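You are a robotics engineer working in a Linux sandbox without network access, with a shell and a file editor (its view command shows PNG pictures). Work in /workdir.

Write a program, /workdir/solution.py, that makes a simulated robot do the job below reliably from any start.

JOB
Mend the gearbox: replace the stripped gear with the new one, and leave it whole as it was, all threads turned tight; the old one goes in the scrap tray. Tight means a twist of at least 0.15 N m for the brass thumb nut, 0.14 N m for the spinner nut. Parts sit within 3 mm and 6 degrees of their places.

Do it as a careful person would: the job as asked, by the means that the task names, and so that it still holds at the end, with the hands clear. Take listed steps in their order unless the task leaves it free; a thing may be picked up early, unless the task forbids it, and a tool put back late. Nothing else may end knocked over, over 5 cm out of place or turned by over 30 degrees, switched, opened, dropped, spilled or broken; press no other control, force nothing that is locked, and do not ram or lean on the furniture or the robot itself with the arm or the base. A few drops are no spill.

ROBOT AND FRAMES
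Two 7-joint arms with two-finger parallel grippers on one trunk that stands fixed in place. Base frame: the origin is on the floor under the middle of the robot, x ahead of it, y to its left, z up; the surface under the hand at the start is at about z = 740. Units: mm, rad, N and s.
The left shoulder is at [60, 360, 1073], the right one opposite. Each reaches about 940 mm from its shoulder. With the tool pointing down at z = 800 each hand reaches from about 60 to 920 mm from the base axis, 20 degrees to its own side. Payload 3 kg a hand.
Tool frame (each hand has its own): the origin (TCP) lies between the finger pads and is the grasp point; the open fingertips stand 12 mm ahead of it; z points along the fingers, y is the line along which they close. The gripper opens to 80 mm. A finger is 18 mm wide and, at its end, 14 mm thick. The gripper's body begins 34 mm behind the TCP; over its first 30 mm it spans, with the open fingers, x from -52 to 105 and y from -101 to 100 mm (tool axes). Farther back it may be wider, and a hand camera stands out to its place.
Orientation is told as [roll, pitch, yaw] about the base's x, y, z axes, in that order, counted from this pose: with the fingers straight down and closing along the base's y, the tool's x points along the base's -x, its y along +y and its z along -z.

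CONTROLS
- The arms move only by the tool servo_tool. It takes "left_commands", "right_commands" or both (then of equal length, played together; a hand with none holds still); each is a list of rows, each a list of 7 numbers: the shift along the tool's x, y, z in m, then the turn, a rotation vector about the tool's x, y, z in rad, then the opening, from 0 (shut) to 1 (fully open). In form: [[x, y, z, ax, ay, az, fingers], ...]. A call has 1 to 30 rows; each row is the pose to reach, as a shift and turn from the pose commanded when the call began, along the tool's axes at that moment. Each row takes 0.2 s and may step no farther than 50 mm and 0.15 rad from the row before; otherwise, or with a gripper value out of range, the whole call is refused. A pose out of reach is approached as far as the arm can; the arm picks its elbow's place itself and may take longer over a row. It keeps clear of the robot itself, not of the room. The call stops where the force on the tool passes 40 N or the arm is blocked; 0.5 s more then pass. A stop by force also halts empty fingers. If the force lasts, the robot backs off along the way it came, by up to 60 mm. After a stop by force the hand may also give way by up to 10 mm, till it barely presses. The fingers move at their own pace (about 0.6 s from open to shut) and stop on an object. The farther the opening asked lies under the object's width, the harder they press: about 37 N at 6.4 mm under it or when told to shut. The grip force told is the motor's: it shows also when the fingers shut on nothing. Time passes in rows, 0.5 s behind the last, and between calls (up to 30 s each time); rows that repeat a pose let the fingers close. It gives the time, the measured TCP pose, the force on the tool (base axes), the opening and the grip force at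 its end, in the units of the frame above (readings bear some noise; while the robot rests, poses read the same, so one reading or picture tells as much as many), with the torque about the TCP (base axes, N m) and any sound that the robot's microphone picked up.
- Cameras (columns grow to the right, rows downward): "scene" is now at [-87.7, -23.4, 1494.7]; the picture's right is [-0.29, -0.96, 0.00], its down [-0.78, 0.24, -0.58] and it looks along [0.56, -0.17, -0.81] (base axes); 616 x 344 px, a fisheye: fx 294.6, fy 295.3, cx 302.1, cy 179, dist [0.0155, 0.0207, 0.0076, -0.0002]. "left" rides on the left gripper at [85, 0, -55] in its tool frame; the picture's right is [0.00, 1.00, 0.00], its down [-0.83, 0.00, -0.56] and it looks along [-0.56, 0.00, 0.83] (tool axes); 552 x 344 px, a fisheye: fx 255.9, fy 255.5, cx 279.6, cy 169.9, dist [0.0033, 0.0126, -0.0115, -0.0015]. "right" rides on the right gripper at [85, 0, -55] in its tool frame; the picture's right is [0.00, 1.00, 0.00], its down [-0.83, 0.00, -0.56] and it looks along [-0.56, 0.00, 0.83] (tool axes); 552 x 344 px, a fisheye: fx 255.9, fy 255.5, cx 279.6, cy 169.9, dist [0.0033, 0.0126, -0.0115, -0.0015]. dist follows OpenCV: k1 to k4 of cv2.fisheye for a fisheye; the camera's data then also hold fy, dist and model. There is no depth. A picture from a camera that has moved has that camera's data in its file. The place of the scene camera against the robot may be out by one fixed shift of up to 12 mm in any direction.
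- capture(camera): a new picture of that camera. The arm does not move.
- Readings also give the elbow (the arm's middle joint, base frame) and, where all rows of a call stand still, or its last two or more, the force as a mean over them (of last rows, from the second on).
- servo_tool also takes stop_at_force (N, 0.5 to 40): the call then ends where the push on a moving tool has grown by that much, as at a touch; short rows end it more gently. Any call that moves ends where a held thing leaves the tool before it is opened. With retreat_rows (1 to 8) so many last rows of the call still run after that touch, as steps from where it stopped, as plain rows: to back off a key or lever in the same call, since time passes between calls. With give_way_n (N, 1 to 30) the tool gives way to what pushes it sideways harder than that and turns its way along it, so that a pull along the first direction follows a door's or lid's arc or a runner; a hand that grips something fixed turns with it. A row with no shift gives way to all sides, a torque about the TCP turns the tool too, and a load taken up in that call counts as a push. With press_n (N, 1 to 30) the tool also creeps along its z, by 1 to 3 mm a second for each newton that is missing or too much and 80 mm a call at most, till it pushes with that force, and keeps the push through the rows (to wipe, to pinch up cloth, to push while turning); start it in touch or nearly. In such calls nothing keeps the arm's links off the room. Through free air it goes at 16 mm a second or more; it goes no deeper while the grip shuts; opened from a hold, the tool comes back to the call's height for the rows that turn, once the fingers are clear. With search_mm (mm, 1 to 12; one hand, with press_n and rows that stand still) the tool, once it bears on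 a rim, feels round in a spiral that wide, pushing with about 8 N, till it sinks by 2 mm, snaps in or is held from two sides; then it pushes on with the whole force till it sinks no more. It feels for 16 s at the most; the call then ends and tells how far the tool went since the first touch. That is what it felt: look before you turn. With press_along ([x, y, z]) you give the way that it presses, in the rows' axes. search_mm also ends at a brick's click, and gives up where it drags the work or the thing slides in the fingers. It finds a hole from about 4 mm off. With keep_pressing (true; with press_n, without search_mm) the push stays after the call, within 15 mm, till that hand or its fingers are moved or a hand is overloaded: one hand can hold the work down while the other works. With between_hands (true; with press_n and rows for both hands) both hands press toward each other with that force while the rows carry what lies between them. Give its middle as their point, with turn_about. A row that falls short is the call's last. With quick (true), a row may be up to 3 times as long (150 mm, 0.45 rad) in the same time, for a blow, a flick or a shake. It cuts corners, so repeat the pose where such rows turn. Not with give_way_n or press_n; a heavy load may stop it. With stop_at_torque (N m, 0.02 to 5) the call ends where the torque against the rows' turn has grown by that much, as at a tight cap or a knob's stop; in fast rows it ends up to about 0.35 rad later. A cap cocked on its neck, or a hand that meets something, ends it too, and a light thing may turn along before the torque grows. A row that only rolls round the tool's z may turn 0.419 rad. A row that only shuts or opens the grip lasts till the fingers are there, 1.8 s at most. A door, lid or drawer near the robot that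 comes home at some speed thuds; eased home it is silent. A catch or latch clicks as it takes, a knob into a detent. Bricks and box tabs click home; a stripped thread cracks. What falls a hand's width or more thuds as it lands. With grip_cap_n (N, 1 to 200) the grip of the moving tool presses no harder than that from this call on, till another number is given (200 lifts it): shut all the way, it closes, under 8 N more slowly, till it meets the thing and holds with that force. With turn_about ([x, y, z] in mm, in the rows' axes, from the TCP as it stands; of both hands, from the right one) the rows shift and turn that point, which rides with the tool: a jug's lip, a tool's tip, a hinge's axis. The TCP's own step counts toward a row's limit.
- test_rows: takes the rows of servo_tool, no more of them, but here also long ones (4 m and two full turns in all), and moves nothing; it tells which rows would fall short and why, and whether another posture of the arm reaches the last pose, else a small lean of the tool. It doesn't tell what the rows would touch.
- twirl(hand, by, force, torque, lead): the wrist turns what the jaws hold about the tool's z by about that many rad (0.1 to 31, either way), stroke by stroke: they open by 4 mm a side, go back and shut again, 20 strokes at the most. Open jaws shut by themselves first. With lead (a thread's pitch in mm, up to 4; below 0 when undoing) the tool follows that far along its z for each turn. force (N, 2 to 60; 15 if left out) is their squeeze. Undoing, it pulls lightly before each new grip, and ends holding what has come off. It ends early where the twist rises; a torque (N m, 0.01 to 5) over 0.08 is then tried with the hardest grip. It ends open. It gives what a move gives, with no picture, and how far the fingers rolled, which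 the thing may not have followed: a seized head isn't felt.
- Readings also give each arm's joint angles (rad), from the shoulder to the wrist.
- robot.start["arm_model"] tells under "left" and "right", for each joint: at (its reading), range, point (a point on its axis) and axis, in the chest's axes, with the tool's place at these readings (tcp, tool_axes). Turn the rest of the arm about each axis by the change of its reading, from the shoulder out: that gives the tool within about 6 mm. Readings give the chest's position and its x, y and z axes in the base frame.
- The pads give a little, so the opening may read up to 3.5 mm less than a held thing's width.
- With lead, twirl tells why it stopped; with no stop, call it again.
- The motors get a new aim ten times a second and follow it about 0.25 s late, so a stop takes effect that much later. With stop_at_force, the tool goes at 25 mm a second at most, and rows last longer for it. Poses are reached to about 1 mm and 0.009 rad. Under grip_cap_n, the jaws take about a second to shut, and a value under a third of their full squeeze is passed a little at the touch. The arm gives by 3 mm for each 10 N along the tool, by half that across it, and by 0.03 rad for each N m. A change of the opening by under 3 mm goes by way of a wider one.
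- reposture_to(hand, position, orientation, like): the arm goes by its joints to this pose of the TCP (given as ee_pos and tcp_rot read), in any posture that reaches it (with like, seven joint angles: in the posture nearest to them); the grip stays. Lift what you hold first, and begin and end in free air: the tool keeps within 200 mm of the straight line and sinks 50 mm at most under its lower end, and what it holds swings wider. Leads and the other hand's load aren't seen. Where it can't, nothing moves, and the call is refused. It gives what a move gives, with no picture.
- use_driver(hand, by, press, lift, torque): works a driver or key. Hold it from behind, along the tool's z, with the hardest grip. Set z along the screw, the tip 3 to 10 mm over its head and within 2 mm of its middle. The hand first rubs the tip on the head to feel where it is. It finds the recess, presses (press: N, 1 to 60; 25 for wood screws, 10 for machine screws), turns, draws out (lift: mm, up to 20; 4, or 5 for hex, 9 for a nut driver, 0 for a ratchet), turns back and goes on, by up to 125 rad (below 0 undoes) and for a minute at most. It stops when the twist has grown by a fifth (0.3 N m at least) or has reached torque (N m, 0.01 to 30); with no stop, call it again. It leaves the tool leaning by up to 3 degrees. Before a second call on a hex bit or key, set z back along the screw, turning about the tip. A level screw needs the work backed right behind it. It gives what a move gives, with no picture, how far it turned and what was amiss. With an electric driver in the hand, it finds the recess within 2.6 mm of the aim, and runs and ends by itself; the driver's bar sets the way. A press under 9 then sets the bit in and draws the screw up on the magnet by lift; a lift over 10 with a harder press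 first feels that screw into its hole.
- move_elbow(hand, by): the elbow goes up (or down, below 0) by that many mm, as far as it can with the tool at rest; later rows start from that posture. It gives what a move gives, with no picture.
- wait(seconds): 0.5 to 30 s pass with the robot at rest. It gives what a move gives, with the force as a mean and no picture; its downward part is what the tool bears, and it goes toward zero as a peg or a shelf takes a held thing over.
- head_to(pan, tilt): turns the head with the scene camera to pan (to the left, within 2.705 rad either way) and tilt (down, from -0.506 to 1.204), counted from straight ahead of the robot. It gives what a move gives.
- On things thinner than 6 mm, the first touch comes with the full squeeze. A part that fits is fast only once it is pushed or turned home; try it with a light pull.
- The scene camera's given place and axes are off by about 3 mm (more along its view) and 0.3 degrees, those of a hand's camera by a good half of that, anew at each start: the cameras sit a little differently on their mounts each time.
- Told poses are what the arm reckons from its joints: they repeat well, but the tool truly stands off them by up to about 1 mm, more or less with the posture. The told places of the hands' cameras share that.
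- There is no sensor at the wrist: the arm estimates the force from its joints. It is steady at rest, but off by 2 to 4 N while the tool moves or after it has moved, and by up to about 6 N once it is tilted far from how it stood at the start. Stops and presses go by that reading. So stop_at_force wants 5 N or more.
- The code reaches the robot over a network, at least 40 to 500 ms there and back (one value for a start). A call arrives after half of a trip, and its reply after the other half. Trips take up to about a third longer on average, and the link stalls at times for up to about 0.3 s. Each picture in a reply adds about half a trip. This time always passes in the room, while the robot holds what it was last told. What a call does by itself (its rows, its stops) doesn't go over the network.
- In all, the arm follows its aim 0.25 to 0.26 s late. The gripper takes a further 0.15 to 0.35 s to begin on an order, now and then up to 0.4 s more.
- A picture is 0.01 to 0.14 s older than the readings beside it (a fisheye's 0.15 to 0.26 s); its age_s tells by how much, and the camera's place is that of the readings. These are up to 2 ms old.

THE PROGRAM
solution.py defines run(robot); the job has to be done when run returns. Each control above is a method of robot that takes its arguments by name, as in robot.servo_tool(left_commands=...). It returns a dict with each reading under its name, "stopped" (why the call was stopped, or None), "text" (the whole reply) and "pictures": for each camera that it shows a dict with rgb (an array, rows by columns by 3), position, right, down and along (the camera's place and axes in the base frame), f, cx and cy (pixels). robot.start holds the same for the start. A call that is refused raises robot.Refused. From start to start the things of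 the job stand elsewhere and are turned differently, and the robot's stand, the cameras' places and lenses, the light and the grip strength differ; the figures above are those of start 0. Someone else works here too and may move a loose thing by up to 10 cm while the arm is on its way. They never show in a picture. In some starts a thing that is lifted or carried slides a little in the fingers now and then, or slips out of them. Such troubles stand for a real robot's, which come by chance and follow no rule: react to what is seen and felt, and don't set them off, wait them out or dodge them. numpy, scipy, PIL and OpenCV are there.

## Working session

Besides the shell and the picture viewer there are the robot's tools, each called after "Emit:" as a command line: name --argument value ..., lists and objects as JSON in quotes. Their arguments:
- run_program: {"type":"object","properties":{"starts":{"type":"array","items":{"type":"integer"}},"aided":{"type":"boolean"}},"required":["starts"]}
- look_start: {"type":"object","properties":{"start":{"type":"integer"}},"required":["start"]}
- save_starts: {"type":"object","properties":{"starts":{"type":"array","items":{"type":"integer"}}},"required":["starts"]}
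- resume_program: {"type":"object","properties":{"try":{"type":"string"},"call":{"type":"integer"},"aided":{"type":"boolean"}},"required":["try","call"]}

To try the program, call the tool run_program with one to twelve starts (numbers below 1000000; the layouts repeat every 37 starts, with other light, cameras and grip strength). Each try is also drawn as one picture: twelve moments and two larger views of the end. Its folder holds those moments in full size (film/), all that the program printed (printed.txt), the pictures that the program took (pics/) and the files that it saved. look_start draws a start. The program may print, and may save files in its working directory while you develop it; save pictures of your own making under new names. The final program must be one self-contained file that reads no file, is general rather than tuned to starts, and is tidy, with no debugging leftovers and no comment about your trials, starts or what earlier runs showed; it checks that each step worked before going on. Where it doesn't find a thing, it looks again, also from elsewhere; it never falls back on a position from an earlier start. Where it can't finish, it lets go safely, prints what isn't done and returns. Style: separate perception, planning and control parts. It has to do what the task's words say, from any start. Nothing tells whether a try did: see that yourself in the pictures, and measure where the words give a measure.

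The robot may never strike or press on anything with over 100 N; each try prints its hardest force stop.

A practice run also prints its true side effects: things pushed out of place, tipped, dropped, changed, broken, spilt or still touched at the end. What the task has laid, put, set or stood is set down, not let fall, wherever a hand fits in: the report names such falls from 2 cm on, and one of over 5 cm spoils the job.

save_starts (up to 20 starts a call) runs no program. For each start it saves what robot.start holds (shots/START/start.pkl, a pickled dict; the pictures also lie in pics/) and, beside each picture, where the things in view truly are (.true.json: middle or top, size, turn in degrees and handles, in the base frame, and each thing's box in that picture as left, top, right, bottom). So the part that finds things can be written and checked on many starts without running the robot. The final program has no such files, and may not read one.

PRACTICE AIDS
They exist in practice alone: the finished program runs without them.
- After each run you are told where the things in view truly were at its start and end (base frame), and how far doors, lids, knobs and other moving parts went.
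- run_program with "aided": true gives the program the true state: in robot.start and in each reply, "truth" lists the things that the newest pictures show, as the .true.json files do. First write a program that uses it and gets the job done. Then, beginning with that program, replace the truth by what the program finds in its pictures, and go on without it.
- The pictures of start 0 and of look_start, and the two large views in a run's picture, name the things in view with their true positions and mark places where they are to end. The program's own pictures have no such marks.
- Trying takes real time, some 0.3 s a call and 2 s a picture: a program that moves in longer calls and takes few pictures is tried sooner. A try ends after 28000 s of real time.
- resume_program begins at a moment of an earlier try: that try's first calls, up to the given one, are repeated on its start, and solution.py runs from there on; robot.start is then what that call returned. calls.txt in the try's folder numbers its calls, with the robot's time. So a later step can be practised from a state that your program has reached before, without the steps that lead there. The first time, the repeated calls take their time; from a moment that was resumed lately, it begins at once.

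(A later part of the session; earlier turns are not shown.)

Emit:
run_program --starts '[0,2,3,5,6,10,13,15,18,21,24,25]' --aided true

```text
start 0: the program ran to its end; ended at 1439 s after 757 calls; force stops 1, the hardest at 40 N; side effects: none; picture: runs/023_start0/film.png
truly, at the start (base frame, mm): new gear middle [609.0, 88.0, 763.0], turned 159.0 degrees; gear guard middle [750.0, 100.0, 826.0], turned -90.0 degrees; slow flyer propeller middle [750.0, 100.0, 859.0], turned -90.0 degrees; brass thumb nut middle [750.0, 156.0, 837.0], turned -90.0 degrees; brass thumb nut middle [750.0, 44.0, 837.0], turned -90.0 degrees; spinner nut middle [750.0, 100.0, 880.0], turned -90.0 degrees; stripped gear middle [750.0, 100.0, 831.0], turned -90.0 degrees; scrap tray top [703.0, -136.0, 744.0], turned 118.0 degrees; drive parts board middle [730.0, 365.0, 752.0], turned -90.0 degrees; scrap tray middle [703.0, -136.0, 754.0], turned 118.0 degrees
truly, at the end (base frame, mm): new gear middle [601.0, -30.0, 763.0], turned 156.0 degrees; gear guard middle [746.0, 387.0, 761.0], turned -91.0 degrees; slow flyer propeller middle [689.0, 365.0, 754.0], turned -91.0 degrees; brass thumb nut middle [627.0, 427.0, 756.0], turned 53.0 degrees; brass thumb nut middle [626.0, 306.0, 756.0], turned -37.0 degrees; spinner nut middle [628.0, 367.0, 765.0], turned 6.0 degrees; stripped gear middle [750.0, 100.0, 831.0], turned -90.0 degrees; scrap tray top [703.0, -136.0, 744.0], turned 118.0 degrees; quad propeller middle [656.0, -460.0, 763.0], turned -90.0 degrees; quad propeller middle [712.0, -460.0, 763.0], turned -90.0 degrees
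The gearbox is mended and the stripped gear is in the scrap tray.

start 2: the program ran to its end; ended at 2020 s after 1025 calls; force stops 0; side effects: none; picture: runs/023_start2/film.png
truly, at the start (base frame, mm): new gear middle [646.0, 245.0, 763.0], turned 178.0 degrees; gear guard middle [750.0, 300.0, 826.0], turned -90.0 degrees; slow flyer propeller middle [750.0, 300.0, 859.0], turned -90.0 degrees; brass thumb nut middle [750.0, 356.0, 837.0], turned -90.0 degrees; brass thumb nut middle [750.0, 244.0, 837.0], turned -90.0 degrees; spinner nut middle [750.0, 300.0, 880.0], turned -90.0 degrees; stripped gear middle [750.0, 300.0, 831.0], turned -90.0 degrees; scrap tray top [810.0, 45.0, 744.0], turned -90.0 degrees; drive parts board middle [730.0, 565.0, 752.0], turned -90.0 degrees
truly, at the end (base frame, mm): new gear middle [617.0, 14.0, 763.0], turned 157.0 degrees; gear guard middle [746.0, 586.0, 761.0], turned -90.0 degrees; slow flyer propeller middle [686.0, 566.0, 754.0], turned -94.0 degrees; brass thumb nut middle [624.0, 625.0, 756.0], turned 28.0 degrees; brass thumb nut middle [627.0, 506.0, 756.0], turned 29.0 degrees; spinner nut middle [628.0, 566.0, 765.0], turned -4.0 degrees; stripped gear middle [750.0, 300.0, 831.0], turned -90.0 degrees; scrap tray top [810.0, 45.0, 744.0], turned -90.0 degrees
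The gearbox is mended and the stripped gear is in the scrap tray.

start 3: the program ran to its end; ended at 1810 s after 948 calls; force stops 0; side effects: none; picture: runs/023_start3/film.png
truly, at the start (base frame, mm): new gear middle [648.0, 177.0, 763.0], turned -72.0 degrees; gear guard middle [750.0, 100.0, 826.0], turned -90.0 degrees; slow flyer propeller middle [750.0, 100.0, 859.0], turned -90.0 degrees; brass thumb nut middle [750.0, 156.0, 837.0], turned -90.0 degrees; brass thumb nut middle [750.0, 44.0, 837.0], turned -90.0 degrees; spinner nut middle [750.0, 100.0, 880.0], turned -90.0 degrees; stripped gear middle [750.0, 100.0, 831.0], turned -90.0 degrees; scrap tray top [810.0, -155.0, 744.0], turned -90.0 degrees; quad propeller middle [656.0, -460.0, 763.0], turned -90.0 degrees; quad propeller middle [712.0, -460.0, 763.0], turned -90.0 degrees; scrap tray middle [810.0, -155.0, 754.0], turned -90.0 degrees; quad propeller middle [768.0, -460.0, 763.0], turned -90.0 degrees; propeller board middle [740.0, -460.0, 752.0], turned -90.0 degrees; drive parts board middle [730.0, 365.0, 752.0], turned -90.0 degrees; quad propeller middle [824.0, -460.0, 763.0], turned -90.0 degrees
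truly, at the end (base frame, mm): new gear middle [615.0, -136.0, 763.0], turned -98.0 degrees; gear guard middle [746.0, 387.0, 761.0], turned -91.0 degrees; slow flyer propeller middle [689.0, 365.0, 754.0], turned -92.0 degrees; brass thumb nut middle [625.0, 425.0, 756.0], turned 157.0 degrees; brass thumb nut middle [624.0, 306.0, 756.0], turned -142.0 degrees; spinner nut middle [628.0, 365.0, 765.0], turned -98.0 degrees; stripped gear middle [750.0, 100.0, 831.0], turned -90.0 degrees; scrap tray top [810.0, -155.0, 744.0], turned -90.0 degrees; quad propeller middle [656.0, -460.0, 763.0], turned -90.0 degrees; quad propeller middle [712.0, -460.0, 763.0], turned -90.0 degrees
The gearbox is mended and the stripped gear is in the scrap tray.

start 5: the program ran to its end; ended at 1061 s after 500 calls; force stops 1, the hardest at 40 N; side effects: dv nut1 on the floor; picture: runs/023_start5/film.png
truly, at the start (base frame, mm): new gear middle [618.0, 12.0, 763.0], turned -116.0 degrees; gear guard middle [750.0, 100.0, 826.0], turned -90.0 degrees; slow flyer propeller middle [750.0, 100.0, 859.0], turned -90.0 degrees; brass thumb nut middle [750.0, 156.0, 837.0], turned -90.0 degrees; brass thumb nut middle [750.0, 44.0, 837.0], turned -90.0 degrees; spinner nut middle [750.0, 100.0, 880.0], turned -90.0 degrees; stripped gear middle [750.0, 100.0, 831.0], turned -90.0 degrees; scrap tray top [810.0, -155.0, 744.0], turned -90.0 degrees; drive parts board middle [730.0, 365.0, 752.0], turned -90.0 degrees; scrap tray middle [810.0, -155.0, 754.0], turned -90.0 degrees
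truly, at the end (base frame, mm): new gear middle [601.0, -165.0, 763.0], turned -128.0 degrees; gear guard middle [718.0, 346.0, 767.0], turned -90.0 degrees; slow flyer propeller middle [684.0, 367.0, 754.0], turned -93.0 degrees; brass thumb nut middle [585.0, 510.0, 747.0], turned 57.0 degrees; brass thumb nut middle [68.0, -715.0, 12.0], turned -7.0 degrees; spinner nut middle [588.0, 164.0, 756.0], turned -37.0 degrees; stripped gear middle [750.0, 100.0, 831.0], turned -90.0 degrees; scrap tray top [810.0, -155.0, 744.0], turned -90.0 degrees; quad propeller middle [656.0, -460.0, 763.0], turned -90.0 degrees; quad propeller middle [712.0, -460.0, 763.0], turned -90.0 degrees
the second thumb nut is nowhere to be seen; leaving it until the gearbox is bare
neither hand can get at the guard; leaving it until the gearbox is bare
Stopped: neither hand can get at the guard.
Not done: fg; fp; sp; sg; r; fg; fp; sp; sg.

start 6: the program ran to its end; ended at 1353 s after 660 calls; force stops 0; side effects: none; picture: runs/023_start6/film.png
truly, at the start (base frame, mm): new gear middle [600.0, -20.0, 763.0], turned 32.0 degrees; gear guard middle [750.0, 150.0, 826.0], turned -90.0 degrees; slow flyer propeller middle [750.0, 150.0, 859.0], turned -90.0 degrees; brass thumb nut middle [750.0, 206.0, 837.0], turned -90.0 degrees; brass thumb nut middle [750.0, 94.0, 837.0], turned -90.0 degrees; spinner nut middle [750.0, 150.0, 880.0], turned -90.0 degrees; stripped gear middle [750.0, 150.0, 831.0], turned -90.0 degrees; scrap tray top [734.0, -67.0, 744.0], turned -1.0 degrees; quad propeller middle [656.0, -410.0, 763.0], turned -90.0 degrees; quad propeller middle [712.0, -410.0, 763.0], turned -90.0 degrees
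truly, at the end (base frame, mm): new gear middle [600.0, -20.0, 763.0], turned 32.0 degrees; gear guard middle [746.0, 437.0, 761.0], turned -91.0 degrees; slow flyer propeller middle [689.0, 416.0, 754.0], turned -114.0 degrees; brass thumb nut middle [626.0, 477.0, 756.0], turned 25.0 degrees; brass thumb nut middle [626.0, 345.0, 756.0], turned -56.0 degrees; spinner nut middle [628.0, 416.0, 765.0], turned 24.0 degrees; stripped gear middle [750.0, 150.0, 831.0], turned -90.0 degrees; scrap tray top [734.0, -67.0, 744.0], turned -1.0 degrees; quad propeller middle [656.0, -410.0, 763.0], turned -90.0 degrees; quad propeller middle [712.0, -410.0, 763.0], turned -90.0 degrees
The gearbox is mended and the stripped gear is in the scrap tray.

start 10: the program ran to its end; ended at 814 s after 401 calls; force stops 0; side effects: none; picture: runs/023_start10/film.png
truly, at the start (base frame, mm): new gear middle [764.0, -35.0, 763.0], turned -43.0 degrees; gear guard middle [750.0, 250.0, 826.0], turned -90.0 degrees; slow flyer propeller middle [750.0, 250.0, 859.0], turned -90.0 degrees; brass thumb nut middle [750.0, 306.0, 837.0], turned -90.0 degrees; brass thumb nut middle [750.0, 194.0, 837.0], turned -90.0 degrees; spinner nut middle [750.0, 250.0, 880.0], turned -90.0 degrees; stripped gear middle [750.0, 250.0, 831.0], turned -90.0 degrees; scrap tray top [629.0, 121.0, 744.0], turned 115.0 degrees; scrap tray middle [629.0, 121.0, 754.0], turned 115.0 degrees
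truly, at the end (base frame, mm): new gear middle [764.0, -35.0, 763.0], turned -43.0 degrees; gear guard middle [751.0, 249.0, 826.0], turned -90.0 degrees; slow flyer propeller middle [671.0, 246.0, 745.0], turned -68.0 degrees; brass thumb nut middle [626.0, 575.0, 756.0], turned 29.0 degrees; brass thumb nut middle [625.0, 454.0, 756.0], turned 37.0 degrees; spinner nut middle [628.0, 515.0, 765.0], turned 9.0 degrees; stripped gear middle [750.0, 250.0, 831.0], turned -90.0 degrees; scrap tray top [629.0, 121.0, 744.0], turned 115.0 degrees; quad propeller middle [656.0, -310.0, 763.0], turned -90.0 degrees
neither hand can get at the propeller; leaving it until the gearbox is bare
Stopped: neither hand can get at the propeller.
Not done: fp; sp; sg.

start 13: the program ran to its end; ended at 1144 s after 574 calls; force stops 0; side effects: none; picture: runs/023_start13/film.png
truly, at the start (base frame, mm): new gear middle [653.0, 17.0, 763.0], turned -85.0 degrees; gear guard middle [800.0, 100.0, 826.0], turned -90.0 degrees; slow flyer propeller middle [800.0, 100.0, 859.0], turned -90.0 degrees; brass thumb nut middle [800.0, 156.0, 837.0], turned -90.0 degrees; brass thumb nut middle [800.0, 44.0, 837.0], turned -90.0 degrees; spinner nut middle [800.0, 100.0, 880.0], turned -90.0 degrees; stripped gear middle [800.0, 100.0, 831.0], turned -90.0 degrees; scrap tray top [704.0, -190.0, 744.0], turned 174.0 degrees; scrap tray middle [704.0, -190.0, 754.0], turned 174.0 degrees; quad propeller middle [706.0, -460.0, 763.0], turned -90.0 degrees
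truly, at the end (base frame, mm): new gear middle [653.0, 17.0, 763.0], turned -85.0 degrees; gear guard middle [797.0, 386.0, 761.0], turned -91.0 degrees; slow flyer propeller middle [741.0, 367.0, 754.0], turned -91.0 degrees; brass thumb nut middle [674.0, 427.0, 756.0], turned 47.0 degrees; brass thumb nut middle [672.0, 306.0, 756.0], turned -40.0 degrees; spinner nut middle [675.0, 366.0, 765.0], turned 4.0 degrees; stripped gear middle [800.0, 100.0, 831.0], turned -90.0 degrees; scrap tray top [704.0, -190.0, 744.0], turned 174.0 degrees; quad propeller middle [706.0, -460.0, 763.0], turned -90.0 degrees
The gearbox is mended and the stripped gear is in the scrap tray.

start 15: the program ran to its end; ended at 1043 s after 447 calls; force stops 0; side effects: none; picture: runs/023_start15/film.png
truly, at the start (base frame, mm): new gear middle [657.0, -3.0, 763.0], turned 90.0 degrees; gear guard middle [750.0, 250.0, 826.0], turned -90.0 degrees; slow flyer propeller middle [750.0, 250.0, 859.0], turned -90.0 degrees; brass thumb nut middle [750.0, 306.0, 837.0], turned -90.0 degrees; brass thumb nut middle [750.0, 194.0, 837.0], turned -90.0 degrees; spinner nut middle [750.0, 250.0, 880.0], turned -90.0 degrees; stripped gear middle [750.0, 250.0, 831.0], turned -90.0 degrees; scrap tray top [810.0, -5.0, 744.0], turned -90.0 degrees; drive parts board middle [730.0, 515.0, 752.0], turned -90.0 degrees
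truly, at the end (base frame, mm): new gear middle [657.0, -3.0, 763.0], turned 90.0 degrees; gear guard middle [668.0, 393.0, 750.0], turned 89.0 degrees; slow flyer propeller middle [690.0, 513.0, 754.0], turned -86.0 degrees; brass thumb nut middle [625.0, 574.0, 756.0], turned 28.0 degrees; brass thumb nut middle [626.0, 454.0, 756.0], turned 27.0 degrees; spinner nut middle [628.0, 514.0, 765.0], turned 15.0 degrees; stripped gear middle [750.0, 250.0, 831.0], turned -90.0 degrees; scrap tray top [810.0, -5.0, 744.0], turned -90.0 degrees; quad propeller middle [656.0, -310.0, 763.0], turned -90.0 degrees
Stopped: there is no free place for the guard.
Not done: fg; fp; sp; sg.

start 18: the program ran to its end; ended at 1676 s after 818 calls; force stops 0; side effects: none; picture: runs/023_start18/film.png
truly, at the start (base frame, mm): new gear middle [603.0, 35.0, 763.0], turned -39.0 degrees; gear guard middle [750.0, 150.0, 826.0], turned -90.0 degrees; slow flyer propeller middle [750.0, 150.0, 859.0], turned -90.0 degrees; brass thumb nut middle [750.0, 206.0, 837.0], turned -90.0 degrees; brass thumb nut middle [750.0, 94.0, 837.0], turned -90.0 degrees; spinner nut middle [750.0, 150.0, 880.0], turned -90.0 degrees; stripped gear middle [750.0, 150.0, 831.0], turned -90.0 degrees; scrap tray top [743.0, -49.0, 744.0], turned -90.0 degrees; quad propeller middle [656.0, -410.0, 763.0], turned -90.0 degrees; drive parts board middle [730.0, 415.0, 752.0], turned -90.0 degrees; scrap tray middle [743.0, -49.0, 754.0], turned -90.0 degrees; quad propeller middle [712.0, -410.0, 763.0], turned -90.0 degrees
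truly, at the end (base frame, mm): new gear middle [603.0, 35.0, 763.0], turned -39.0 degrees; gear guard middle [745.0, 436.0, 761.0], turned -90.0 degrees; slow flyer propeller middle [688.0, 416.0, 754.0], turned -91.0 degrees; brass thumb nut middle [624.0, 478.0, 756.0], turned 40.0 degrees; brass thumb nut middle [593.0, 355.0, 752.0], turned 90.0 degrees; spinner nut middle [566.0, 422.0, 751.0], turned -176.0 degrees; stripped gear middle [750.0, 150.0, 831.0], turned -90.0 degrees; scrap tray top [743.0, -49.0, 744.0], turned -90.0 degrees; quad propeller middle [656.0, -410.0, 763.0], turned -90.0 degrees; quad propeller middle [712.0, -410.0, 763.0], turned -90.0 degrees
The gearbox is mended and the stripped gear is in the scrap tray.

start 21: the program ran to its end; ended at 1128 s after 610 calls; force stops 0; side effects: none; picture: runs/023_start21/film.png
truly, at the start (base frame, mm): new gear middle [686.0, -50.0, 763.0], turned -157.0 degrees; gear guard middle [750.0, 100.0, 826.0], turned -90.0 degrees; slow flyer propeller middle [750.0, 100.0, 859.0], turned -90.0 degrees; brass thumb nut middle [750.0, 156.0, 837.0], turned -90.0 degrees; brass thumb nut middle [750.0, 44.0, 837.0], turned -90.0 degrees; spinner nut middle [750.0, 100.0, 880.0], turned -90.0 degrees; stripped gear middle [750.0, 100.0, 831.0], turned -90.0 degrees; scrap tray top [810.0, -155.0, 744.0], turned -90.0 degrees; drive parts board middle [730.0, 365.0, 752.0], turned -90.0 degrees
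truly, at the end (base frame, mm): new gear middle [686.0, -50.0, 763.0], turned -157.0 degrees; gear guard middle [748.0, 385.0, 761.0], turned -90.0 degrees; slow flyer propeller middle [692.0, 364.0, 754.0], turned -92.0 degrees; brass thumb nut middle [629.0, 425.0, 756.0], turned -39.0 degrees; brass thumb nut middle [628.0, 305.0, 756.0], turned -39.0 degrees; spinner nut middle [633.0, 365.0, 765.0], turned 6.0 degrees; stripped gear middle [750.0, 100.0, 831.0], turned -172.0 degrees; scrap tray top [810.0, -155.0, 744.0], turned -90.0 degrees; quad propeller middle [656.0, -460.0, 763.0], turned -90.0 degrees; quad propeller middle [712.0, -460.0, 763.0], turned -90.0 degrees
The gearbox is mended and the stripped gear is in the scrap tray.

start 24: the program ran to its end; ended at 1455 s after 788 calls; force stops 0; side effects: dv propeller is still touched; picture: runs/023_start24/film.png
truly, at the start (base frame, mm): new gear middle [671.0, 82.0, 763.0], turned -145.0 degrees; gear guard middle [750.0, 200.0, 826.0], turned -90.0 degrees; slow flyer propeller middle [750.0, 200.0, 859.0], turned -90.0 degrees; brass thumb nut middle [750.0, 256.0, 837.0], turned -90.0 degrees; brass thumb nut middle [750.0, 144.0, 837.0], turned -90.0 degrees; spinner nut middle [750.0, 200.0, 880.0], turned -90.0 degrees; stripped gear middle [750.0, 200.0, 831.0], turned -90.0 degrees; scrap tray top [810.0, -55.0, 744.0], turned -90.0 degrees
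truly, at the end (base frame, mm): new gear middle [671.0, 81.0, 763.0], turned -145.0 degrees; gear guard middle [751.0, 200.0, 826.0], turned -90.0 degrees; slow flyer propeller middle [617.0, 54.0, 817.0], turned -89.0 degrees; brass thumb nut middle [623.0, 528.0, 756.0], turned 40.0 degrees; brass thumb nut middle [622.0, 408.0, 756.0], turned 50.0 degrees; spinner nut middle [626.0, 468.0, 765.0], turned 10.0 degrees; stripped gear middle [751.0, 200.0, 831.0], turned -90.0 degrees; scrap tray top [810.0, -55.0, 744.0], turned -90.0 degrees; scrap tray middle [810.0, -55.0, 754.0], turned -90.0 degrees; quad propeller middle [656.0, -360.0, 763.0], turned -90.0 degrees; propeller board middle [740.0, -360.0, 752.0], turned -90.0 degrees; leaflet middle [970.0, 269.0, 873.0], turned -89.0 degrees
5.,  -12.,    6.],
       [ -95.,   -6.,    4.],
       [ -95.,   -6.,    6.],
       [-100.,    0.,    4.],
       [-100.,    0.,    6.],
       [ -95.,    5.,    4.],
       [ -95.,    5.,    6.],
       [ -75.,    7.,    4.],
       [ -75.,    7.,    6.],
       [ -40.,    7.,    4.],
       [ -40.,    7.,    6.],
       [  -8.,    3.,    4.],
       [  -8.,    3.,    6.]])), level=5, round=False, shown=None, marks=(), holes=((0, 3.3),), width=18, slack=3.5, grip=13, depth=0.0, offset=0.0, seat=854, pitch=0.0, thread=0.0, torque=0.0, leans=(), rolls=(180,), lean=0.0, roll=0.0, astray=None)

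start 25: the program ran to its end; ended at 1280 s after 628 calls; force stops 0; side effects: none; picture: runs/023_start25/film.png
truly, at the start (base frame, mm): new gear middle [620.0, -72.0, 763.0], turned -164.0 degrees; gear guard middle [750.0, 150.0, 826.0], turned -90.0 degrees; slow flyer propeller middle [750.0, 150.0, 859.0], turned -90.0 degrees; brass thumb nut middle [750.0, 206.0, 837.0], turned -90.0 degrees; brass thumb nut middle [750.0, 94.0, 837.0], turned -90.0 degrees; spinner nut middle [750.0, 150.0, 880.0], turned -90.0 degrees; stripped gear middle [750.0, 150.0, 831.0], turned -90.0 degrees; scrap tray top [785.0, -30.0, 744.0], turned -159.0 degrees; drive parts board middle [730.0, 415.0, 752.0], turned -90.0 degrees
truly, at the end (base frame, mm): new gear middle [620.0, -72.0, 763.0], turned -163.0 degrees; gear guard middle [750.0, 149.0, 826.0], turned -90.0 degrees; slow flyer propeller middle [561.0, 28.0, 745.0], turned -68.0 degrees; brass thumb nut middle [624.0, 474.0, 756.0], turned 43.0 degrees; brass thumb nut middle [623.0, 355.0, 756.0], turned -37.0 degrees; spinner nut middle [626.0, 415.0, 765.0], turned 10.0 degrees; stripped gear middle [750.0, 150.0, 831.0], turned -90.0 degrees; scrap tray middle [785.0, -30.0, 754.0], turned -159.0 degrees; drive parts board middle [730.0, 415.0, 752.0], turned -90.0 degrees; quad propeller middle [656.0, -410.0, 763.0], turned -90.0 degrees; quad propeller middle [712.0, -410.0, 763.0], turned -90.0 degrees; propeller board middle [740.0, -410.0, 752.0], turned -90.0 degrees
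5.,  -12.,    6.],
       [ -95.,   -6.,    4.],
       [ -95.,   -6.,    6.],
       [-100.,    0.,    4.],
       [-100.,    0.,    6.],
       [ -95.,    5.,    4.],
       [ -95.,    5.,    6.],
       [ -75.,    7.,    4.],
       [ -75.,    7.,    6.],
       [ -40.,    7.,    4.],
       [ -40.,    7.,    6.],
       [  -8.,    3.,    4.],
       [  -8.,    3.,    6.]])), level=5, round=False, shown=None, marks=(), holes=((0, 3.3),), width=18, slack=3.5, grip=13, depth=0.0, offset=0.0, seat=854, pitch=0.0, thread=0.0, torque=0.0, leans=(), rolls=(180,), lean=0.0, roll=0.0, astray=None)
```

```bash
cd /workdir && ls && ls dev && wc -l dev/p_*.py && cat dev/p_head.py
```

```text
__pycache__
dev
dev_015
dev_019
dev_022
dev_old
pics
runs
shots
solution.py
start0
v
base.py
build.sh
cam.py
caps.py
drags.py
e1.py
e2.py
e3.py
e4.py
e5.py
e6.py
e7.py
e8.py
ed.py
ev.sh
evalex.py
evalm.py
j1.py
mont.py
overlay.py
p_ctrl.py
p_dbg.py
p_head.py
p_inj.py
p_job.py
p_perc.py
p_plan.py
p_test.py
short.py
tp.py
triples.py
truth.py
x1.py
x2.py
  185 dev/p_ctrl.py
   46 dev/p_dbg.py
  322 dev/p_head.py
   50 dev/p_inj.py
  621 dev/p_job.py
  351 dev/p_perc.py
  356 dev/p_plan.py
   10 dev/p_test.py
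 1941 total
"""Mend the gearbox: strip it down, swap the gear and build it up again.

The model describes the parts and the hand, perception finds things in the hand cameras'
pictures, planning picks hands, postures, paths and resting places, control moves the hands,
and the job ties the steps together. Lengths are in mm, angles in rad, places in the base frame.
"""
from collections import Counter
from dataclasses import dataclass, replace
from functools import lru_cache
from itertools import product

import cv2
import numpy as np
from scipy.ndimage import distance_transform_edt, gaussian_filter, map_coordinates, maximum_filter
from scipy.optimize import minimize
from scipy.spatial.transform import Rotation

# ----------------------------------------------------------------------------------------
# Model
# ----------------------------------------------------------------------------------------

TABLE = 740.0
UP = np.array([0.0, 0.0, 1.0])
QUARTER = np.pi / 2
TOOL_DOWN = np.diag([-1.0, 1.0, -1.0])
FULL_OPENING = 80.0
FINGERTIP = 12.0
FINGER_ROOM = 14.0
EMPTY_GRIP = 6.2    # shut fingers read no more than this on the bare shaft


class Trouble(Exception):
    """A step has failed."""


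class Lost(Trouble):
    """A thing cannot be found or got at."""


class Mishap(Trouble):
    """A step has failed in a way that a new attempt may put right."""


class Missed(Mishap):
    """The fingers did not get hold of the part."""


class Slipped(Mishap):
    """The part has left the fingers and lies somewhere near the given thing."""

    def __init__(self, thing):
        super().__init__(f"the {thing.kind.name} has left the fingers")
        self.thing = thing


def heading(angle):
    return np.array([np.cos(angle), np.sin(angle)])


def wrap(angle, period=2 * np.pi):
    return (angle + period / 2) % period - period / 2


def at(xy, z):
    return np.array([xy[0], xy[1], z], float)


def distance(a, b):
    """Distance across the table."""
    return float(np.hypot(a[0] - b[0], a[1] - b[1]))


def spun(points, yaw):
    return Rotation.from_euler("z", yaw).apply(points)


def box(xs, ys, zs):
    return np.array(list(product(xs, ys, zs)), float)


def prism(outline, zs):
    return np.array([(x, y, z) for x, y in outline for z in zs], float)


def drum(radius, zs, centre=(0, 0)):
    return prism(centre + radius * heading(np.arange(32) * np.pi / 16).T, zs)


def cone(*rings):
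    return np.vstack([drum(radius, (z,)) for radius, z in rings])


def plate(length, width, corner, zs):
    x, y = length / 2 - corner, width / 2 - corner
    return np.vstack([drum(corner, zs, centre) for centre in product((-x, x), (-y, y))])


@dataclass(frozen=True, eq=False)
class Kind:
    """A kind of thing. Its own frame lies mid-underside, with x along its length."""
    name: str
    colour: str
    pieces: tuple           # convex solids, each a set of points
    level: float            # the height at which its outline shows best
    round: bool = False
    shown: int = None       # only so many pieces show its colour, the others mirror the ground
    marks: tuple = ()       # flat patches of another colour
    holes: tuple = ()       # in its top: place along x, radius
    width: float = 0.0      # between the pads
    slack: float = 3.5      # by how much the opening may read less
    grip: float = 0.0       # height of the grip over its underside
    depth: float = 0.0      # how far ahead of the TCP that grip lies
    offset: float = 0.0     # how far along the tool's x its middle is held
    seat: float = 0.0       # height of its underside in the gearbox
    pitch: float = 0.0
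    thread: float = 0.0     # length of thread engaged when it is home
    torque: float = 0.0
    leans: tuple = ()       # degrees about its y at which it can come to rest
    rolls: tuple = ()       # the same about its x
    lean: float = 0.0
    roll: float = 0.0
    astray: "Kind" = None   # the part that this is, while it lies toppled or askew

    @property
    def part(self):
        return self.astray or self

    @property
    def upright(self):
        return self.pieces is self.part.pieces

    @property
    def on_edge(self):
        return self.roll == QUARTER

    @property
    def height(self):
        return max(piece[:, 2].max() for piece in self.pieces)

    @property
    def radius(self):
        return max(np.hypot(piece[:, 0], piece[:, 1]).max() for piece in self.pieces)

    def toppled(self, degrees):
        """This kind fallen over towards its x. It is gripped across its widest ring."""
        ring = max(self.pieces, key=lambda piece: piece[:, 0].max())
        turn = Rotation.from_euler("y", degrees, degrees=True)
        pieces = [turn.apply(piece - ring.mean(axis=0)) for piece in self.pieces]
        middle = -np.vstack(pieces)[:, 2].min()
        return replace(self, pieces=tuple(piece + middle * UP for piece in pieces), round=degrees == 180,
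                       shown=self.shown if degrees < 60 else None, width=2 * self.radius,
                       grip=max(middle, 9), depth=7, lean=np.radians(degrees), astray=self)

    def rolled(self, degrees):
        """This kind turned about its length."""
        turn = Rotation.from_euler("x", degrees, degrees=True)
        pieces = [turn.apply(piece - self.height / 2 * UP) for piece in self.pieces]
        middle = -np.vstack(pieces)[:, 2].min()
        return replace(self, pieces=tuple(piece + middle * UP for piece in pieces),
                       roll=np.radians(degrees), astray=self)

    def askew(self):
        """This kind where it is not known to stand level."""
        return replace(self, astray=self.part)

    def as_lump(self):
        """This kind as something to be gripped from any side, however wide it then is."""
        width = min(2 * self.radius, FULL_OPENING - FINGER_ROOM)
        return replace(self, round=True, width=width, slack=width - EMPTY_GRIP, lean=0.0)


STUD_OFFSET = 56.0
DECK = 807.0
SHAFT_TOP = 876.0
LEAFLET_SLOPE = 2.0
LEAFLET_HEIGHT = 270.0
BLADE = prism([(8, 3), (40, 15), (75, 12), (95, 6), (100, 0), (95, -5), (75, -7), (40, -7), (8, -3)], (4, 6))

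NEW_GEAR = Kind("new gear", "grey", (drum(29, (0, 8)), drum(8, (8, 46))), level=6, round=True,
                width=16, grip=38, seat=808, leans=(119,))
OLD_GEAR = replace(NEW_GEAR, name="stripped gear", colour="tan")
GUARD = Kind("guard", "red", (plate(136, 36, 8, (0, 8)),), level=4,
             holes=((-STUD_OFFSET, 3), (0, 8.8), (STUD_OFFSET, 3)),
             width=36, grip=10.5, offset=44, seat=822, rolls=(90,))
NUT = Kind("thumb nut", "brass", (drum(11.5, (5, 14)), drum(7.6, (0, 5))), level=9.5, round=True,
           width=23, grip=15, seat=830, pitch=0.8, thread=5.2, torque=0.15, leans=(52, 90, 180))
NUTS = (replace(NUT, name="first thumb nut"), replace(NUT, name="second thumb nut"))
PROPELLER = Kind("propeller", "grey", (drum(9, (0, 10)), BLADE, spun(BLADE, np.pi)), level=5,
                 holes=((0, 3.3),), width=18, grip=13, seat=854, rolls=(180,))
SPINNER = Kind("spinner nut", "grey", (cone((13, 15), (9.5, 23)), cone((9.5, 23), (3, 32)),
                                       drum(13.5, (4, 15)), drum(7, (0, 4))), level=20, round=True, shown=2,
               width=27, grip=14, seat=864, pitch=1.0, thread=6.4, torque=0.14, leans=(32, 90, 115))
TRAY = Kind("scrap tray", "red", (plate(150, 120, 12, (0, 4)),
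                                  *(box((-68, 68), (s * 56, s * 60), (0, 28)) for s in (1, -1)),
                                  *(box((s * 71, s * 75), (-53, 53), (0, 28)) for s in (1, -1))), level=20)
BOARD = Kind("parts board", "tan", (box((-125, 125), (-85, 85), (0, 9)), drum(6, (0, 24), (95, 0)),
                                    *(box((-5, 35), (s * 32, s * 40), (0, 17)) for s in (1, -1))), level=6)
STAND = Kind("gearbox", "blue", (box((-85, 85), (-50, 50), (0, 9)), box((-68, 68), (-21, 21), (0, DECK - TABLE)),
                                 box((-22, 22), (-48, -21), (0, 18)), drum(8, (60, 77), (35, 0)),
                                 drum(3, (60, SHAFT_TOP - TABLE)),
                                 *(drum(radius, (60, top), (s * STUD_OFFSET, 0))
                                   for radius, top in ((7, 82), (2.5, 97)) for s in (1, -1))), level=5,
             marks=(box((-45, 45), (31, 46), (9,)), *(drum(5, (11,), xy) for xy in product((-73, 73), (-38, 38)))))

STRIP_ORDER = (SPINNER, PROPELLER, *NUTS, GUARD)
BUILD_ORDER = (NEW_GEAR, GUARD, *NUTS, PROPELLER, SPINNER)


@dataclass(frozen=True, eq=False)
class Thing:
    """Something of a known kind at a place."""
    kind: Kind
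    pos: np.ndarray
    yaw: float = 0.0
    slope: float = 0.0      # by how much its x rises

    def to_base(self, points):
        return self.pos + Rotation.from_euler("yz", (-self.slope, self.yaw)).apply(points)

    @property
    def pieces(self):
        return [self.to_base(piece) for piece in self.kind.pieces]

    @property
    def marks(self):
        return [self.to_base(mark) for mark in self.kind.marks]

    def point(self, along, across=0.0, up=0.0):
        return self.to_base([along, across, up])

    def shifted(self, by):
        return replace(self, pos=self.pos + by)


def seated(part, stand):
    """The part at its place in the gearbox."""
    along = {NUTS[0]: STUD_OFFSET, NUTS[1]: -STUD_OFFSET}.get(part, 0)
    return Thing(part, at(stand.point(along), part.seat), stand.yaw)


@dataclass(frozen=True, eq=False)
class Pose:
    """A tool pose, with the angles that the robot tells, but not wrapped."""
    pos: np.ndarray
    yaw: float = 0.0
    pitch: float = 0.0
    roll: float = 0.0

    @property
    def angles(self):
        return np.array([self.yaw, self.pitch, self.roll])

    @property
    def leans(self):
        return bool(self.pitch or self.roll)

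    @property
    def axes(self):
        return Rotation.from_euler("xyz", self.angles[::-1]).as_matrix() @ TOOL_DOWN

    def to_base(self, points):
        return self.pos + points @ self.axes.T

    def to_tool(self, points):
        return (points - self.pos) @ self.axes

    def shifted(self, by):
        return replace(self, pos=self.pos + by)

    def turned(self, by):
        return replace(self, yaw=self.yaw + by)

    def at_height(self, z):
        return replace(self, pos=at(self.pos, z))

    def over(self, xy):
        return replace(self, pos=at(xy, self.pos[2]))

    def line_to(self, end, step=40.0):
        """Poses along a straight move, each within one row's reach of the one before."""
        shift, swing = end.pos - self.pos, end.angles - self.angles
        length, turn = np.linalg.norm(shift), np.abs(swing).sum()
        count = max(length / step, turn / 0.14)
        if not (self.leans or end.leans):
            count = min(count, max(length / 0.5, turn / 0.41))      # rows that only roll may turn farther
        shares = np.linspace(0, 1, max(1, int(np.ceil(count - 1e-6))) + 1)[1:-1]
        return [Pose(self.pos + s * shift, *(self.angles + s * swing)) for s in shares] + [end]


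@dataclass(frozen=True)
class Load:
    """A part in the fingers, told by how it and the hand stood when it was lifted."""
    thing: Thing
    pose: Pose

    @property
    def kind(self):
        return self.thing.kind

    def pieces(self, pose):
        return [pose.to_base(self.pose.to_tool(piece)) for piece in self.thing.pieces]

    def hang(self, pose):
        """How far it reaches down from the TCP."""
        return pose.pos[2] - np.vstack(self.pieces(pose))[:, 2].min()

    def yaw(self, pose):
        return self.thing.yaw + pose.yaw - self.pose.yaw


def finger_boxes(opening):
    """The fingers as ranges of x, y and z in the tool frame."""
    half = opening / 2
    return [((-10, 10), (s * half, s * (half + thickness)), zs) for s in (1, -1)
            for thickness, zs in ((15, (-5, 12)), (22, (-16, -5)), (29, (-34, -16)))]


BODY_BOXES = [((-22, 22), (-102, 102), (-44, -32)), ((-33, 33), (-102, 102), (-110, -42)),
              ((-42, 0), (-40, 40), (-46, -38)), ((-52, 0), (-40, 40), (-110, -45)),
              ((62, 75), (-25, 25), (-50, -38)), ((62, 94), (-25, 25), (-62, -49)),
              ((62, 107), (-25, 25), (-110, -62)), ((-55, 62), (-55, 55), (-150, -70)),
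              ((-70, 70), (-70, 70), (-260, -150))]
```

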